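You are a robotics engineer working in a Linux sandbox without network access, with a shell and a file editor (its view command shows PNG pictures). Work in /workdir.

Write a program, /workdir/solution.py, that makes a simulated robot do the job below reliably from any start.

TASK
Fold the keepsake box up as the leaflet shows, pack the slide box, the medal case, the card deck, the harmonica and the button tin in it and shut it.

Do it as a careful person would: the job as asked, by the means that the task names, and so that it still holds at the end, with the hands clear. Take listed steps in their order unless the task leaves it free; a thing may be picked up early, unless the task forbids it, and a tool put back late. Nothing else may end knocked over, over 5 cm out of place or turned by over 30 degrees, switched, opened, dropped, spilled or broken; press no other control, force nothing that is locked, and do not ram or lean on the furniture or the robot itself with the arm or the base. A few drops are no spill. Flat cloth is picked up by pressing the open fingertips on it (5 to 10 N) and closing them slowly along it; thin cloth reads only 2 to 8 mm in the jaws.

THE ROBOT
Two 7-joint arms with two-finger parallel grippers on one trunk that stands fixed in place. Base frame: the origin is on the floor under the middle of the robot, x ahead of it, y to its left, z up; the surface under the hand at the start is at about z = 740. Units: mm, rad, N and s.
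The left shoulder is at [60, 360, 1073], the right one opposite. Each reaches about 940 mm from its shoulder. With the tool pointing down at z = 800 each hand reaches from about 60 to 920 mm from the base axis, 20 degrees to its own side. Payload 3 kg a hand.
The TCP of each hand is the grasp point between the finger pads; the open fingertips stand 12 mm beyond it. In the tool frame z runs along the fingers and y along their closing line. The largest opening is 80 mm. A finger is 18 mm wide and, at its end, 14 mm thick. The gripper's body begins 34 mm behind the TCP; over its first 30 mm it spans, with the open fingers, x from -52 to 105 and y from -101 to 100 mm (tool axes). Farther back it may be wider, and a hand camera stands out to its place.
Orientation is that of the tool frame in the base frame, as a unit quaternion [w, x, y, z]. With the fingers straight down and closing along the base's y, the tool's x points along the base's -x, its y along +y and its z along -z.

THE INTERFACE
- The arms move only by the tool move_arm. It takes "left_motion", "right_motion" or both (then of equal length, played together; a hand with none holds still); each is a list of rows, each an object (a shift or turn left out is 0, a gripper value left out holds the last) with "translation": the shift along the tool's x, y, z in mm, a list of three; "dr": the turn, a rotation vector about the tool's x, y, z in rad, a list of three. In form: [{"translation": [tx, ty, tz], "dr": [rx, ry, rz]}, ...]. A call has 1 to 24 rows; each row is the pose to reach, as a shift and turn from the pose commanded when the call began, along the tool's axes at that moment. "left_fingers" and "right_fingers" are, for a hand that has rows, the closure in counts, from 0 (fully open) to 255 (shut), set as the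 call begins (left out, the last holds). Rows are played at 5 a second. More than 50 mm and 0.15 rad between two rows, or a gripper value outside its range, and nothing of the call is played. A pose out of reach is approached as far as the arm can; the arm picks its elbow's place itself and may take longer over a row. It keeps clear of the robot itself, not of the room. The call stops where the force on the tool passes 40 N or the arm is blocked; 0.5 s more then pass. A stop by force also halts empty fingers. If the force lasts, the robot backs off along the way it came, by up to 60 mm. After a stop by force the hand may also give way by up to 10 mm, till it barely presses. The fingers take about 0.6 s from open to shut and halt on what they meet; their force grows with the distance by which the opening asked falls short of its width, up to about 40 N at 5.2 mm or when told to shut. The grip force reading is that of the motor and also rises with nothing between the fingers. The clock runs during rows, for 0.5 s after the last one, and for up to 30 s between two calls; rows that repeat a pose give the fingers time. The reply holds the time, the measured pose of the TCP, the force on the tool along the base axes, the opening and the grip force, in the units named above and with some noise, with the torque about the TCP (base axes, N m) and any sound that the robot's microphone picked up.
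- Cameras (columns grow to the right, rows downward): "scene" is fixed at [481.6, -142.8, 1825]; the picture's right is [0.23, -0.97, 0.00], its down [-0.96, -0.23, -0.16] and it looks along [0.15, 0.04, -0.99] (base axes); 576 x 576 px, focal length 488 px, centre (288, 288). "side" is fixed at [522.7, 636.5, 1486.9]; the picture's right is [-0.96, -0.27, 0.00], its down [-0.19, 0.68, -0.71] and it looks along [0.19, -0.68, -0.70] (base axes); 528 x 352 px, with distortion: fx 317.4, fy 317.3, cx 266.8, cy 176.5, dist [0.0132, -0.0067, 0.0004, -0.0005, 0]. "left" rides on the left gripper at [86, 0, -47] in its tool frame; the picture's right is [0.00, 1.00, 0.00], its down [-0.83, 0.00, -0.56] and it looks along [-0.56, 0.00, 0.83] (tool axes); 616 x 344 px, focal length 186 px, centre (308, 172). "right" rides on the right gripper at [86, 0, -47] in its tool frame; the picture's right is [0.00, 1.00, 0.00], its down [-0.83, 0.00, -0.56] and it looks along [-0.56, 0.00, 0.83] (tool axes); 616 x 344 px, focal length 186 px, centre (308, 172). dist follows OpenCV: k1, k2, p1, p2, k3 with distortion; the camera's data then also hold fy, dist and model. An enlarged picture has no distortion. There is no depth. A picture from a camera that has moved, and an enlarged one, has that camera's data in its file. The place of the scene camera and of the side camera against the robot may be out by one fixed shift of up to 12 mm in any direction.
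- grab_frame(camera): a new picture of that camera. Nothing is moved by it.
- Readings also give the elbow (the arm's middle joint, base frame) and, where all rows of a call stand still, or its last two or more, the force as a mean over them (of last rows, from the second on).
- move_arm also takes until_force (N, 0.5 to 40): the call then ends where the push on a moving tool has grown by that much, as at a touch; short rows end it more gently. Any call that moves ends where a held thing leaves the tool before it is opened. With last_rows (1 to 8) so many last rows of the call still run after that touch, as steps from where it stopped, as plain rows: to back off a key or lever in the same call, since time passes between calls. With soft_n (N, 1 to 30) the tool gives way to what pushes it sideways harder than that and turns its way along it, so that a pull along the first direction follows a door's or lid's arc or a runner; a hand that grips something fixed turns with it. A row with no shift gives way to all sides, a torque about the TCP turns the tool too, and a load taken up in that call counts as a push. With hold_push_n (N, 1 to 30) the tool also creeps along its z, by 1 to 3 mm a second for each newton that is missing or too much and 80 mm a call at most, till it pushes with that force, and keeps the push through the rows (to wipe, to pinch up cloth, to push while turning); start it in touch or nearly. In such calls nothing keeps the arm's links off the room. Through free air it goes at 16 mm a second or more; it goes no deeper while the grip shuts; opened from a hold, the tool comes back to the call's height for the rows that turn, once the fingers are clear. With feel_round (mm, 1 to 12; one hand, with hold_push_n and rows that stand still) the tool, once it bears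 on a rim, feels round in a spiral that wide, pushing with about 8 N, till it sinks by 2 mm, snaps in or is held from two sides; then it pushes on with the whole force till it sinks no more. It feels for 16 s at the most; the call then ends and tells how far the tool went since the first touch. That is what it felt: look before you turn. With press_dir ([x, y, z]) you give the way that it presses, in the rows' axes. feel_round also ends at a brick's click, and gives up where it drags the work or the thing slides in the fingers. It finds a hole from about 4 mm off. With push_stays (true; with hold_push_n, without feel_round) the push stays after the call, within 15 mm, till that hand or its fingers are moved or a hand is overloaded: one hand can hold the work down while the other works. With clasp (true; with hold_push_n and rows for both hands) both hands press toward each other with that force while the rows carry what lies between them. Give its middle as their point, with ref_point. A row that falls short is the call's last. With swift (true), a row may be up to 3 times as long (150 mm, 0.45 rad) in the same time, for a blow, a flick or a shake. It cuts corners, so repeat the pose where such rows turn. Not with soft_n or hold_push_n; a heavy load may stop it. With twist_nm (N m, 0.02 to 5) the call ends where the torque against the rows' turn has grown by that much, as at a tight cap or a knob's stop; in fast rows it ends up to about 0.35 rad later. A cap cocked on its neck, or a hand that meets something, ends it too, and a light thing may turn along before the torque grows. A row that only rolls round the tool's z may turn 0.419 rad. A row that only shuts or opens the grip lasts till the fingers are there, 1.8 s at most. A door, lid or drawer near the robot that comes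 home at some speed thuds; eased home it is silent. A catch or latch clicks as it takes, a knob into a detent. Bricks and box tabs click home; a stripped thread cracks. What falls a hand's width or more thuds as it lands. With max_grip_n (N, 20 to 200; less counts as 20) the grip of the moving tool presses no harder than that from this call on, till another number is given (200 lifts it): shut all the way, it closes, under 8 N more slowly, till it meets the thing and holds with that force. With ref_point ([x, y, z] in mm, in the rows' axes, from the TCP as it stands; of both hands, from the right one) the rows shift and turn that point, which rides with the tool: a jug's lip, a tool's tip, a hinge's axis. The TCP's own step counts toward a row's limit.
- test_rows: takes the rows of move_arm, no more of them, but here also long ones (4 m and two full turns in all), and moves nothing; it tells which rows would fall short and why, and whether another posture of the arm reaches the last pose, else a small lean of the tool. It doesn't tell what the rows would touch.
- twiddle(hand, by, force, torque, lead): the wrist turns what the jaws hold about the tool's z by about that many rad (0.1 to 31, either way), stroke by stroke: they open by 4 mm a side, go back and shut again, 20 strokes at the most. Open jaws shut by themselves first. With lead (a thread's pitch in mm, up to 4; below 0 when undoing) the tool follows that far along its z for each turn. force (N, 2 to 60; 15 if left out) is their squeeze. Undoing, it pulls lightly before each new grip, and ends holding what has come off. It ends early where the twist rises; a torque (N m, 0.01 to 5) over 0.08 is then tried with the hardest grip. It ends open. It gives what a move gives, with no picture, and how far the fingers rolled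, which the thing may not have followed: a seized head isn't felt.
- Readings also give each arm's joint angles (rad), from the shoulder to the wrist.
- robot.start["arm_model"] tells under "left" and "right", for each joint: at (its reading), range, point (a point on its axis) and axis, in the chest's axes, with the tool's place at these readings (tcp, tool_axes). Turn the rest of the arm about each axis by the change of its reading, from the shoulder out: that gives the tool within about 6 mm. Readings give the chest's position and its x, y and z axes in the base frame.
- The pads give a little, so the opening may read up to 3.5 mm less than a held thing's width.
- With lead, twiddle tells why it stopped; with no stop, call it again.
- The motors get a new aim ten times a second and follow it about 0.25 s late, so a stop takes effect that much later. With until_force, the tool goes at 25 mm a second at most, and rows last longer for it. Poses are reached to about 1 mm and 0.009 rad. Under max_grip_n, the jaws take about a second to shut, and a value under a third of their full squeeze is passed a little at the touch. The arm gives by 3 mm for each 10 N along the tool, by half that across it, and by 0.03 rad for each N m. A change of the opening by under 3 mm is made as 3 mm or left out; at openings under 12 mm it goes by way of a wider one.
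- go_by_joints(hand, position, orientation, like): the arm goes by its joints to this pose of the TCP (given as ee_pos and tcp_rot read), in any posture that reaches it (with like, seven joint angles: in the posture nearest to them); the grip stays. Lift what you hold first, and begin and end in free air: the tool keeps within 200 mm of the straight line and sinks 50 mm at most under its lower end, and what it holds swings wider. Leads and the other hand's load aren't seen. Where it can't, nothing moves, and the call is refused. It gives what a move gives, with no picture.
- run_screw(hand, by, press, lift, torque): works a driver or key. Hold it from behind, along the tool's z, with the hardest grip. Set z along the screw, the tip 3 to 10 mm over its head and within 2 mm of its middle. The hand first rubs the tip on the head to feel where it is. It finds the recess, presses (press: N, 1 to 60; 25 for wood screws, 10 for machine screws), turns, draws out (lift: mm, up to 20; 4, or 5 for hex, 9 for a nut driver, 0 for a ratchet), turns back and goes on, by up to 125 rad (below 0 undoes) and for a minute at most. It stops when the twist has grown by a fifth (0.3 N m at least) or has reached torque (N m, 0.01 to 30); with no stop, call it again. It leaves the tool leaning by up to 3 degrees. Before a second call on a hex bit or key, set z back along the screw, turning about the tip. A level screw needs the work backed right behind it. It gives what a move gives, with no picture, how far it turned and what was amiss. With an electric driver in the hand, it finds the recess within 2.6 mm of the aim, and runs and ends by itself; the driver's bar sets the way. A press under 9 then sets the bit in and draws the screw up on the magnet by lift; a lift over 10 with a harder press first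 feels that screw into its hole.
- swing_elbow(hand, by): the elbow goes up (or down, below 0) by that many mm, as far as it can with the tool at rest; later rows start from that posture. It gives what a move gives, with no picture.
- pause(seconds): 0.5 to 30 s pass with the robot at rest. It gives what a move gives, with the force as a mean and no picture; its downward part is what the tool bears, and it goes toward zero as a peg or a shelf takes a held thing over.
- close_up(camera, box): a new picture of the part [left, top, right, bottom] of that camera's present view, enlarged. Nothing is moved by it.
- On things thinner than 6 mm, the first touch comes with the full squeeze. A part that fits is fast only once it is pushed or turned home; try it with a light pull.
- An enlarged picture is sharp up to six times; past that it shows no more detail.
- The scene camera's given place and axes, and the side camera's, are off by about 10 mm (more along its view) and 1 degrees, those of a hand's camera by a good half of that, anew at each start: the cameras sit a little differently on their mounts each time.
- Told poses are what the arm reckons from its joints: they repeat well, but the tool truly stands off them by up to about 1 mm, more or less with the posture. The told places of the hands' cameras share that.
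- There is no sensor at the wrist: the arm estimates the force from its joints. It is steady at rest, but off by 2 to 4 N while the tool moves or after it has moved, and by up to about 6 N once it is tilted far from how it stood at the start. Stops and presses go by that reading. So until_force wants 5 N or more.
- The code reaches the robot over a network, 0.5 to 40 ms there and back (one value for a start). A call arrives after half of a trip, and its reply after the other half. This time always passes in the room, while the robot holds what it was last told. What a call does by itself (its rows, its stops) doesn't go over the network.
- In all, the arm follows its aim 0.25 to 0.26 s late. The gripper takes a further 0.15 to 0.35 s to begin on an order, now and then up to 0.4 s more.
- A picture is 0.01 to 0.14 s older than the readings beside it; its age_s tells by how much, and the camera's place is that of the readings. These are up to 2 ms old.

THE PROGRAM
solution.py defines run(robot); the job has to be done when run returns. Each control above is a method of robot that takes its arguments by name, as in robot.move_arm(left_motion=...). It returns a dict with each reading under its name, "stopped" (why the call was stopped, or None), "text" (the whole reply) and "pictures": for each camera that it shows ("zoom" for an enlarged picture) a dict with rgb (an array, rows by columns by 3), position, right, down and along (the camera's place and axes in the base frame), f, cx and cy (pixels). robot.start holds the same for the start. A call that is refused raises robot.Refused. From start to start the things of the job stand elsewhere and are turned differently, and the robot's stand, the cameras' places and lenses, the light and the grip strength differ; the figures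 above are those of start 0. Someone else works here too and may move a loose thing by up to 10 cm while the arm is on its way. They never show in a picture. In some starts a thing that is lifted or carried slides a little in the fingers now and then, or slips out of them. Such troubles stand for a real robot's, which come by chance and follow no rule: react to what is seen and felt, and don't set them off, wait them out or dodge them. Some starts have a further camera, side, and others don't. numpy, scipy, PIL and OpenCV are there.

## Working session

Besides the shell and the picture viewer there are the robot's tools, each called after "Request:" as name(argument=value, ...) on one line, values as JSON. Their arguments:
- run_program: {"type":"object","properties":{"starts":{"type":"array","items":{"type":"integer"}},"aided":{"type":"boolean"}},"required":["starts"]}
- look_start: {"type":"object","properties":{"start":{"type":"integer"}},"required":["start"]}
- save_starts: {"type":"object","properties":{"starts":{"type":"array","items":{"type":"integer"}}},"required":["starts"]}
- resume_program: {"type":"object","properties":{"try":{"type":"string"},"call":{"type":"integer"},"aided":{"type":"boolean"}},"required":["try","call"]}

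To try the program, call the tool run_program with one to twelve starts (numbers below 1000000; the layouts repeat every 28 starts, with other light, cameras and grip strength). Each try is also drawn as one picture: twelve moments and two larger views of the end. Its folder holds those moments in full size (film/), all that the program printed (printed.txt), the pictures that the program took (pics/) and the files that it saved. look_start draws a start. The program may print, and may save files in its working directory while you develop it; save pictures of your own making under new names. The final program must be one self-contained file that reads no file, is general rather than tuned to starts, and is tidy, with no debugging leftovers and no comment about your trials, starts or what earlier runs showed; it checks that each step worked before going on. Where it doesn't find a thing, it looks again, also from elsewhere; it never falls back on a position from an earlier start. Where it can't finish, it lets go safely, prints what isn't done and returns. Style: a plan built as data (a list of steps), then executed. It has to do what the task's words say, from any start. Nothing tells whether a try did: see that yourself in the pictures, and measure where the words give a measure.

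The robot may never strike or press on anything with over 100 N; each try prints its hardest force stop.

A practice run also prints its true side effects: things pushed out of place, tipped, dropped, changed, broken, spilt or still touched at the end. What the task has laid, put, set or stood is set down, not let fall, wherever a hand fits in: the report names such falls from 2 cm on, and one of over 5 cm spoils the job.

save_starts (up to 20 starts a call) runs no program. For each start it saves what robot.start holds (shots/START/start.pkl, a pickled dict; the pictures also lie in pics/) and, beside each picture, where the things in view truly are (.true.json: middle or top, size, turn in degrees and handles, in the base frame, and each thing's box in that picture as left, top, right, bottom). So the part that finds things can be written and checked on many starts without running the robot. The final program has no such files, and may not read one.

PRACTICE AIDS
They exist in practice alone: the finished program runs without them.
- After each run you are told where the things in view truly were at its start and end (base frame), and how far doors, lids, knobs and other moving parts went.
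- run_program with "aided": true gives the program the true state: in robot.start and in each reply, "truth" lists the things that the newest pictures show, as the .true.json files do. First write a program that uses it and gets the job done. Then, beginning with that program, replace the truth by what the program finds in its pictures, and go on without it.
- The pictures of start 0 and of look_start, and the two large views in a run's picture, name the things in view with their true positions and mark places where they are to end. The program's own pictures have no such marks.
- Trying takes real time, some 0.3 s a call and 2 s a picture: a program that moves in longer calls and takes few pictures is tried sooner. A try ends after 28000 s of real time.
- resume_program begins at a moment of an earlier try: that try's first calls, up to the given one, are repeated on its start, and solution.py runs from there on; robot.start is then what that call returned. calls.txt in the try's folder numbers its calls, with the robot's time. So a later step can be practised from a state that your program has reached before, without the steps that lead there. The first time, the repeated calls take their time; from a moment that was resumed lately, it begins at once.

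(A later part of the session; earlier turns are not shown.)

```bash
cd /workdir; cat dev/mk.py dev/wrap.py; cat dev/mock.py; cat dev/inhand.py
```

```text
"""mk.py [until=TITLE] [cheat=1] [resume=RUN:STEPNO] [from=TITLE] [extra=file] -> solution.py with the dev wrapper"""
import sys,glob,pickle,base64,py_compile
a=dict(x.split('=',1) for x in sys.argv[1:])
src=''.join(open(f).read() for f in sorted(glob.glob('/workdir/src/[a-z]_*.py')))
def records(d):
    out=[]
    with open(d+'/rec.pkl','rb') as f:
        while True:
            try: out.append(pickle.load(f))
            except EOFError: return out
res=''
if 'resume' in a:
    rs=[]
    for part in a['resume'].split(','):
        run,step=part.split(':')
        d=(glob.glob(f'/workdir/runs/{run}') or glob.glob(f'/workdir/runs/{run}*'))[0]
        rec=records(d)
        r=[r for r in rec if r['kind']=='step' and r['number']==int(step)][0]
        print('resume',d.split('/')[-1],'call',r['n'],r['title'])
        rs.append(r)
    res=base64.b64encode(pickle.dumps(rs)).decode()
head=f"\n\nUNTIL={a.get('until','')!r}\nCHEAT={int(a.get('cheat',0))}\nFROM={a.get('from','')!r}\nRESUME={res!r}\n"
head+=open('/workdir/dev/trace.py').read()
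extra=open('/workdir/dev/'+a['extra']).read() if 'extra' in a else ''
open(a.get('out','/workdir/solution.py'),'w').write(src+head+open('/workdir/dev/wrap.py').read()+extra)
py_compile.compile(a.get('out','/workdir/solution.py'),doraise=True)


# ======================================================================= development wrapper
import pickle, time, base64, traceback
np.set_printoptions(precision=1, suppress=True, linewidth=200)
_LOG = open('log.txt', 'w')
_REC = open('rec.pkl', 'wb')
_G = {}
_ABBR = {'front wall': 'FW', 'wall top': 'WT', 'inner wall': 'IW', 'back wall': 'BW', 'lid': 'LID', 'flap': 'FL',
         'near side': 'NS', 'far side': 'FS', 'near front ear': 'nfe', 'far front ear': 'ffe', 'near back ear': 'nbe',
         'far back ear': 'fbe', 'near wing': 'NW', 'far wing': 'FWg'}


def _log(*a):
    p = _G['proxy']
    print(f"#{p.n} {p.t:.0f}s", *a, file=_LOG, flush=True)


def _rec(**k):
    pickle.dump(dict(k, n=_G['proxy'].n), _REC); _REC.flush()


class _Proxy:
    def __init__(s, robot, n):
        s.r, s.n, s.start, s.Refused, s.fresh, s.t = robot, n, robot.start, robot.Refused, {}, robot.start['time_s']
        s.take(robot.start)

    def take(s, r):
        s.t = r.get('time_s', s.t)
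        if r.get('truth'):
            s.fresh = {t['name']: t for t in r['truth']}

    def __getattr__(s, name):
        f = getattr(s.r, name)

        def call(**kw):
            s.n += 1
            try:
                r = f(**kw)
            except s.Refused as e:
                _log('REFUSED', name, e); raise
            s.take(r)
            extra = {k: v for k, v in r.items() if k not in s.start and k not in ('truth', 'text') and not any(w in k for w in ('allow', 'mean force', 'taken', 'stops so far', 'stopped in', 'still pressing'))}
            if name == 'move_arm':
                h = 'left' if 'left_motion' in kw else 'right'
                _rec(kind='move', hand=h, t=s.t, pos=r[h + '_ee_pos'], rot=r[h + '_tcp_rot'], F=r[h + '_contact_force'], gap=r[h + '_finger_gap'],
                     gf=r[h + '_finger_force'], q={x: r[x + '_joint angles'] for x in HANDS}, truth=_tstr(), stopped=r['stopped'],
                     opts={k: v for k, v in kw.items() if 'motion' not in k}, rows=len(kw[h + '_motion']))
            if name == 'go_by_joints':
                h = kw['hand']
                _rec(kind='move', hand=h, t=s.t, pos=r[h + '_ee_pos'], rot=r[h + '_tcp_rot'], F=r[h + '_contact_force'], gap=r[h + '_finger_gap'],
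                     gf=r[h + '_finger_force'], q={x: r[x + '_joint angles'] for x in HANDS}, truth=_tstr(), stopped=r['stopped'], opts={'joints': 1}, rows=0)
            if r.get('stopped'):
                _log('  STOP', name, r['stopped'][:95], '|', _tstr())
            if extra:
                _log('  extra', str(extra)[:260])
            return r
        return call


def _mirrored():
    return 'job' in _G and _G['job'].arms.flip[1, 1] < 0


def _true():
    f = _G['proxy'].fresh
    st = np.full(3 + len(HINGES), np.nan)
    m = _mirrored()
    if 'keepsake box' in f:
        t = f['keepsake box']
        st[:3] = t['centre'][0], t['centre'][1], t['yaw']
        if m:
            st[1:3] = -st[1], wrap(180 - st[2])
    for h in HINGES:
        n = h.replace('near', 'right' if m else 'left').replace('far', 'left' if m else 'right').replace('wing', 'lid wing').replace('flap', 'lid flap')
        if 'keepsake box ' + n in f:
            st[INDEX[h]] = f['keepsake box ' + n]['now']
    return st


def _true_thing(name):
    t = _G['proxy'].fresh.get(name)
    if not t:
        return np.full(3, np.nan)
    return np.array([t['centre'][0], t['centre'][1], t['yaw']]) * ([1, -1, -1] if _mirrored() else 1)


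def _tstr():
    t = _true()
    tilt = _G['proxy'].fresh.get('keepsake box', {}).get('tilt', 0)
    return f"T {t[0]:.0f} {t[1]:.0f} {t[2]:.0f} " + (f'tilt{tilt} ' if tilt else '') + ' '.join(f'{_ABBR[h]}={t[INDEX[h]]:.0f}' for h in HINGES if abs(t[INDEX[h]]) > 0.9)


def _cmp(state):
    t = _true()
    e = state - t
    return (f"at {state[0]:.0f} {state[1]:.0f} {state[2]:.1f} err {e[0]:.1f} {e[1]:.1f} {wrap(e[2]):.1f} | " +
            ' '.join(f'{_ABBR[h]}={state[INDEX[h]]:.0f}/{t[INDEX[h]]:.0f}' for h in HINGES if abs(t[INDEX[h]]) > 0.9 or abs(state[INDEX[h]]) > 0.9))


def _hook(cls, name, before=None, after=None):
    f = getattr(cls, name)

    def g(self, *a, **k):
        ctx = before(self, *a, **k) if before else None
        r = f(self, *a, **k)
        if after:
            x = after(self, ctx, r, *a, **k)
            if x is not None:
                return x
        return r
    setattr(cls, name, g)


def _view_after(self, ctx, r, picture, camera, flip, tool, gap, load=()):
    self.n = _G['proxy'].n
    _rec(kind='view', picture={k: v for k, v in picture.items() if k != 'rgb'}, mount=camera.mount.copy(), cast=camera.cast.copy(), flip=flip, tool=tool,
         gap=gap, load=load, true=_true(), things={n: _true_thing(n) for n in THINGS})


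_hook(View, '__init__', after=_view_after)
_fine = fine_fit


def fine_fit(*a, **k):
    r = _fine(*a, **k)
    _G.setdefault('shares', []).append(round(r[1], 2))
    return r


def _measure_before(self, views, spans=None):
    _G['shares'] = []
    return self.blank.state.copy(), time.process_time()


def _measure_after(self, ctx, ok, views, spans=None):
    _rec(kind='measure', views=[v.n for v in views], prior=ctx[0], spans=spans, state=self.blank.state.copy(), ok=ok, true=_true(), shares=_G['shares'])
    _log('  measure', 'ok' if ok else 'FAILED', _G['shares'], f'{time.process_time() - ctx[1]:.1f}s', _cmp(self.blank.state))
    if CHEAT:
        t = _true()
        e = abs(self.blank.state - t)
        bad = e > np.r_[4, 6, 2, np.full(len(HINGES), 9)]
        if bad.any() or not ok:
            _log('  CHEAT', [(['x', 'y', 'yaw'] + HINGES)[i] for i in np.flatnonzero(bad)])
            self.blank.state = np.where(bad, t, self.blank.state)
            return True


_hook(Bench, 'measure', _measure_before, _measure_after)


def _sight_after(self, ctx, ok, name, views, allowed, floor=0.0):
    t = _true_thing(name)
    p = self.places.get(name, np.full(3, np.nan))
    _rec(kind='sight', views=[v.n for v in views], name=name, floor=floor, place=p, ok=ok, true=t, state=self.blank.state.copy(), before=ctx)
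    _log('  sight', name, 'ok' if ok else 'FAILED', p, 'err', np.r_[p[:2] - t[:2], wrap(p[2] - t[2], 180)], _G.get('fits'))


def _sight_before(self, name, *a, **k):
    _G['fits'] = []
    return self.places.get(name)


_hook(Bench, 'sight', _sight_before, _sight_after)
_find = find_thing


def find_thing(*a, **k):
    r = _find(*a, **k)
    _G.setdefault('fits', []).append(round(r[1], 2))
    return r


def _clear(*a, **k):
    _G['shares'] = []


_hook(Bench, 'find_blank', _clear, lambda self, c, r: _log('  found', _G['shares'], _cmp(self.blank.state)))
_hook(Bench, 'tune_camera', _clear, lambda self, c, r, hand: _log('  tuned', hand, _G['shares'], _cmp(self.blank.state), 'mount', self.cameras[hand].mount.round(2).tolist(), 'cast', self.cameras[hand].cast.round(2).tolist(), 'gain', round(self.gain[hand], 2)))
_hook(Bench, 'survey', None, lambda self, c, r: _log('  edge', self.edge, 'work', self.work.state[:3]))


def _trace(cls, name):
    def brief(a):
        return [np.round(x, 1).tolist() if isinstance(x, (np.ndarray, float)) else x for x in a if isinstance(x, (str, int, float, np.ndarray))]
    _hook(cls, name, lambda self, *a, **k: _log(' >', name, *brief(a)), lambda self, c, r, *a, **k: _log(' <', name, *brief([r]), _tstr()))


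for _c, _names in TRACE(globals()):
    for _n in _names.split():
        _trace(_c, _n)


def _save(job, number):
    d = {k: v for k, v in job.__dict__.items() if k not in ('arms', 'cameras', 'blank', 'work')}
    _rec(kind='step', number=number, title=PLAN[number][0], job=d, blank=job.blank.state, work=job.work.state, cams={h: c.__dict__ for h, c in job.cameras.items()},
         arms={k: v for k, v in job.arms.__dict__.items() if k not in ('robot', 'reply')})


_carry = carry_out


def run(robot):
    saved = pickle.loads(base64.b64decode(RESUME)) if RESUME else None
    if saved:
        def _far(s):
            a = s['arms']
            return sum(np.linalg.norm(a['flip'] @ a['aim'][h][0] - robot.start[a['name'][h] + '_ee_pos']) for h in HANDS)
        saved = min(saved, key=_far)
    proxy = _G['proxy'] = _Proxy(robot, saved['n'] if saved else 0)
    job = _G['job'] = Job(proxy)
    first = 0
    if saved:
        job.__dict__.update(saved['job']); job.arms.__dict__.update(saved['arms'])
        job.blank.state, job.work.state = saved['blank'], saved['work']
        for h in HANDS:
            job.cameras[h].__dict__.update(saved['cams'][h])
        titles = [s[0] for s in PLAN]
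        first = titles.index(FROM or saved['title'])
    t0 = time.time()
    for number, (title, action, *arguments) in enumerate(PLAN):
        if number < first:
            continue
        _save(job, number)
        if UNTIL and title.startswith(UNTIL):
            print('until', title, f'call {proxy.n} t {proxy.t:.0f} real {time.time() - t0:.0f}'); return
        _log('STEP', number, title, f'(real {time.time() - t0:.0f})')
        try:
            _carry(job, getattr(Job, action.__name__), arguments)
        except (GiveUp, robot.Refused) as why:
            _log('GAVE UP', why)
            print('GAVE UP', title, why, f'call {proxy.n} t {proxy.t:.0f}')
            job.let_go()
            return
        except Exception:
            _log('CRASH', traceback.format_exc())
            print('CRASH', title, traceback.format_exc()[-400:])
            return
    _log('DONE', _tstr())
    print('DONE', f'call {proxy.n} t {proxy.t:.0f} real {time.time() - t0:.0f}')
"""dry run: python3 dev/mock.py START EDGE -> catches crashes, reach limits and arm-arm nearness"""
import sys; sys.path.insert(0,'/workdir/dev')
import kin,json,pickle,glob,numpy as np
G={}
exec(''.join(open(f).read() for f in sorted(glob.glob('/workdir/src/[a-z]_*.py'))),G); globals().update({k:v for k,v in G.items() if not k.startswith('__')})
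def dry(start,edge):
    tr={t['name']:t for t in json.load(open(f'/workdir/shots/{start}/pics/000_scene.true.json'))['things']}
    S=pickle.load(open(f'/workdir/shots/{start}/start.pkl','rb'))
    W={'step':'','worst':{}}
    def note(kind,val,info):
        k=(W['step'],kind)
        if k not in W['worst'] or val>W['worst'][k][0]: W['worst'][k]=(val,info)
    class Robot:
        class Refused(Exception): pass
        def __init__(s):
            s.start=S; s.r={k:v for k,v in S.items() if k not in('pictures','arm_model')}; s.q={h:np.array(S[h+'_joint angles']) for h in HANDS}; s.n=0; s.t=0
        def pause(s,seconds): s.t+=seconds; return dict(s.r)
        def go_by_joints(s,hand,position,orientation,like):
            s.q[hand]=np.array(like); s.r[hand+'_ee_pos']=np.array(position); s.r[hand+'_tcp_rot']=orientation; s.r[hand+'_joint angles']=s.q[hand]; s.t+=3; return dict(s.r)
        def move_arm(s,**k):
            h='left' if 'left_motion' in k else 'right'; rows=k[h+'_motion']; assert 1<=len(rows)<=24
            w,x,y,z=s.r[h+'_tcp_rot']; R=Rotation.from_quat([x,y,z,w]).as_matrix(); p=np.array(s.r[h+'_ee_pos']); last=(p,R)
            s.t+=len(rows)*.2+.5
            for row in rows:
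                P=p+R@row['translation']; Q=R@Rotation.from_rotvec(row['dr']).as_matrix()
                if np.linalg.norm(P-last[0])>50 or Rotation.from_matrix(last[1].T@Q).magnitude()>.15: note('LONG ROW',1,(np.linalg.norm(P-last[0]),Rotation.from_matrix(last[1].T@Q).magnitude()))
                if np.linalg.norm(P-last[0])>2 or abs(last[1]-Q).max()>.02:
                    s.q[h],e,m=kin.ARM[h].ik(P,Q,s.q[h],it=16)
                    if e>3: s.q[h],e,m=kin.ARM[h].ik(P,Q,s.q[h],it=60)
                    if e>3: note('reach '+h,e,P.round().tolist())
                    c=kin.clearance(s.q['left'],s.q['right'])[0]
                    if c<60: note('near',-c,P.round().tolist())
                last=P,Q
            s.r[h+'_joint angles']=s.q[h]; s.r[h+'_ee_pos']=P; x,y,z,w=Rotation.from_matrix(Q).as_quat(); s.r[h+'_tcp_rot']=[w,x,y,z]
            if h+'_fingers' in k: s.r[h+'_finger_gap']=W.get('width',0) if k.get('max_grip_n')==20 else 80*(1-k[h+'_fingers']/255)
            s.r['heard']='click, click' if W['step'].startswith('roll') else ''
            return dict(s.r)
    robot=Robot(); job=Job(robot); b=tr['keepsake box']; m=abs(b['yaw'])>90
    job.view=lambda hand:None
    job.measure=lambda views,spans=None:True
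    job.sight=lambda *a,**k:True
    job.gain={h:3 for h in HANDS}; job.edge=edge
    job.blank.state[:3]=b['centre'][0],b['centre'][1],b['yaw']
    if m: job.arms.mirror(); job.blank.state[1:3]=-b['centre'][1],wrap(180-b['yaw'])
    job.places={n:np.array([*tr[n]['centre'][:2],tr[n]['yaw']])*([1,-1,-1] if m else 1) for n in THINGS}
    job.bare=(GRID[...,0]>edge)&(GRID[...,0]<960)&(abs(GRID[...,1])<620)&~((GRID[...,0]>edge+370)&(abs(GRID[...,1])<200))
    G['search_blank']=lambda views,state:(state,1); G['coarse_pose']=lambda v,s,*a:(s,1); G['fine_fit']=lambda v,s,*a:(s,1)
    class V:
        def balance(s,st): pass
    job.view=lambda hand:V()
    def wrapm(cls,name,pre=None,post=None):
        f=ORIG.setdefault((cls,name),getattr(cls,name))
        def g(self,*a,**k):
            if pre: pre(self,*a,**k)
            r=f(self,*a,**k)
            if post: post(self,*a,**k)
            return r
        setattr(cls,name,g)
    def setang(v): job.blank[W['panel']]=v
    wrapm(Job,'raise_panel',lambda s,n,*a:W.update(panel=n))
    wrapm(Pinch,'climb',post=lambda s,*a:setang(job.blank[W['panel']]+18))
    wrapm(Pinch,'sweep',post=lambda s,g,*a:setang(min(g*SET,74 if job.blank[W['panel']]<45 and 'wing' not in W['panel'] else 99)))
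    wrapm(Job,'press_over',post=lambda s,h,c,*a:job.blank.__setitem__('near side' if c.out[0]<0 else 'far side',93))
    wrapm(Job,'take',lambda s,h,n:W.update(width=THINGS[n].width-1),lambda s,h,n:print('   take',n,h,s.places[n].round()) if W['step'][:4]!='pack' else None)
< truncated lines 331-339 >
...pt GiveUp as e: print('GIVEUP',title,e); break
    print(start,'edge',edge,'time',round(robot.t))
    for k,v in W['worst'].items(): print('  ',k,round(v[0]),v[1])
ORIG={}
for a in sys.argv[1:]:
    s,e=a.split(':'); dry(int(s),float(e))
from off import *
from multiprocessing import Pool
def one(d):
    R=Run(os.path.basename(d)); out=[]
    edge=[r['job']['edge'] for r in R.of('step') if r['job']['edge']][0]
    ms=R.of('measure')
    for n,r in R.vr.items():
        if not len(r['load']) or n not in R.file: continue
        tool=r['tool']
        name=min(THINGS,key=lambda k:np.nan_to_num(np.linalg.norm(r['things'][k][:2]-tool[0][:2]),nan=999)+3*abs(THINGS[k].width-1-r['gap']))
        if abs(THINGS[name].width-1-r['gap'])>5: continue
        st=[m for m in ms if m['n']>=n][0]['state']
        r['load']=(); v=R.view(n)
        floor=tool[0][2]-TABLE-TIP-9
        pose,fit=find_thing(v,name,st,edge,lambda p:np.linalg.norm(p-tool[0][:2])<90,floor)
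        t=(r['things'][name][:2]-tool[0][:2])@tool[1][:2,:2]
        e=(pose[:2]-tool[0][:2])@tool[1][:2,:2] if pose is not None else np.full(2,np.nan)
        out.append(f"{os.path.basename(d)} {n} {name:10} true {t} yaw {wrap(r['things'][name][2]-heading(tool[1][:,0]),180):.0f} est {e} fit {fit:.2f}"+('  <<<' if not abs(e[0]-t[0])<5 or fit<0.4 else ''))
    return out
with Pool(4) as p:
    for o in p.map(one,sorted(sum((glob.glob(f'/workdir/runs/{a}_start*') for a in sys.argv[1:]),[]))): print('\n'.join(o))
```

```bash
cd /workdir; cat dev/ed.py dev/trace.py dev/elbow.py; tail -25 dev/mock.py | cut -c1-260; cd dev; python3 elbow.py 090 | head -60
```

```text
def sub(f,old,new,count=1):
    p='/workdir/src/'+f if '/' not in f else f
    s=open(p).read()
    assert s.count(old)>=1, ('missing',f,old[:70])
    assert count!=1 or s.count(old)==1, ('ambiguous',f,old[:70])
    open(p,'w').write(s.replace(old,new))
def between(f,start,end,new):
    p='/workdir/src/'+f if '/' not in f else f
    s=open(p).read(); a=s.index(start); b=s.index(end,a+1) if end else len(s)
    open(p,'w').write(s[:a]+new+s[b:])
def TRACE(g):
    return [(g['Pinch'], 'climb sweep'), (g['Bench'], 'hold_down seek look_again slide take lower put_down spare_place'), (g['Job'], 'press_over seat_tabs let_go')]
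from off import *
import kin
for d in sorted(sum((glob.glob(f'/workdir/runs/{a}_start*') for a in sys.argv[1:]),[])):
    rs=[]
    with open(d+'/rec.pkl','rb') as f:
        while True:
            try: rs.append(pickle.load(f))
            except EOFError: break
    step=None; out={}
    for r in rs:
        if r['kind']=='step': step=r['number']
        if r['kind']!='move': continue
        h=r['hand']; S=kin.ARM[h].spheres(np.array(r['q'][h])); s=1 if h=='left' else -1
        v=s*S[:,1]+S[:,3]; i=v.argmax()
        if v[i]>548 and v[i]>out.get((step,h),(0,))[0]: out[(step,h)]=(round(v[i]),r['n'],S[i,:3].round().tolist())
    print(os.path.basename(d),out)
            if pre: pre(self,*a,**k)
            r=f(self,*a,**k)
            if post: post(self,*a,**k)
            return r
        setattr(cls,name,g)
    def setang(v): job.blank[W['panel']]=v
    wrapm(Job,'raise_panel',lambda s,n,*a:W.update(panel=n))
    wrapm(Pinch,'climb',post=lambda s,*a:setang(job.blank[W['panel']]+18))
    wrapm(Pinch,'sweep',post=lambda s,g,*a:setang(min(g*SET,74 if job.blank[W['panel']]<45 and 'wing' not in W['panel'] else 99)))
    wrapm(Job,'press_over',post=lambda s,h,c,*a:job.blank.__setitem__('near side' if c.out[0]<0 else 'far side',93))
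    wrapm(Job,'take',lambda s,h,n:W.update(width=THINGS[n].width-1),lambda s,h,n:print('   take',n,h,s.places[n].round()) if W['step'][:4]!='pack' else None)
    wrapm(Job,'drag',lambda s,k,h,t,l:W.update(width=t,t=t))
    wrapm(Job,'clear_way',post=lambda s:W.update(width=W.get('t',3)))
    for n in('raise_front','swing_lid'): wrapm(Job,n,lambda s,*a,**k:W.update(width=3))
    for title,action,*a in PLAN:
        W['step']=title
        if title=='find the blank': continue
        if title=='find the keepsakes': job.choose_work_place(); continue
        try: carry_out(job,getattr(Job,action.__name__),a)
        except GiveUp as e: print('GIVEUP',title,e); break
    print(start,'edge',edge,'time',round(robot.t))
    for k,v in W['worst'].items(): print('  ',k,round(v[0]),v[1])
ORIG={}
for a in sys.argv[1:]:
    s,e=a.split(':'); dry(int(s),float(e))
090_start0 {(4, 'left'): (596, 76, [532.0, 541.0, 968.0]), (5, 'left'): (588, 80, [527.0, 533.0, 1076.0]), (18, 'right'): (596, 1008, [625.0, -541.0, 990.0]), (19, 'left'): (577, 1027, [520.0, 522.0, 1057.0]), (20, 'right'): (571, 1049, [578.0, -551.0, 900.0]), (21, 'right'): (566, 1072, [835.0, -536.0, 830.0]), (24, 'right'): (629, 1156, [174.0, -564.0, 1307.0])}
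090_start1 {(4, 'left'): (565, 61, [658.0, 510.0, 996.0]), (5, 'left'): (565, 67, [657.0, 510.0, 1077.0])}
090_start2 {(20, 'right'): (610, 1109, [545.0, -590.0, 901.0]), (24, 'right'): (581, 1204, [163.0, -516.0, 1345.0])}
090_start3 {(17, 'left'): (666, 1066, [745.0, 636.0, 924.0]), (19, 'left'): (596, 1110, [452.0, 541.0, 1060.0]), (24, 'right'): (587, 1236, [209.0, -522.0, 1319.0])}
090_start4 {}
090_start40 {(4, 'right'): (590, 76, [665.0, -560.0, 836.0]), (5, 'right'): (590, 80, [664.0, -560.0, 944.0]), (18, 'right'): (571, 1029, [527.0, -541.0, 925.0]), (20, 'right'): (589, 1088, [665.0, -559.0, 838.0]), (24, 'left'): (668, 1189, [185.0, 603.0, 1259.0]), (25, 'left'): (647, 1208, [350.0, 585.0, 1251.0]), (26, 'left'): (590, 1213, [277.0, 525.0, 1260.0])}
090_start6 {(18, 'right'): (585, 1021, [592.0, -530.0, 1027.0]), (19, 'left'): (592, 1043, [553.0, 562.0, 875.0]), (20, 'right'): (564, 1070, [496.0, -509.0, 1059.0]), (24, 'right'): (609, 1189, [170.0, -544.0, 1324.0])}
090_start7 {(4, 'left'): (575, 64, [604.0, 545.0, 936.0]), (5, 'left'): (576, 67, [604.0, 546.0, 945.0]), (17, 'left'): (565, 977, [859.0, 535.0, 827.0]), (19, 'left'): (573, 1026, [505.0, 518.0, 1057.0]), (22, 'left'): (554, 1116, [285.0, 489.0, 1278.0])}
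090_start8 {(17, 'left'): (636, 954, [617.0, 581.0, 968.0]), (24, 'right'): (625, 1122, [174.0, -560.0, 1310.0])}
090_start9 {(4, 'left'): (582, 75, [582.0, 527.0, 968.0]), (5, 'left'): (580, 80, [582.0, 525.0, 1077.0])}
```

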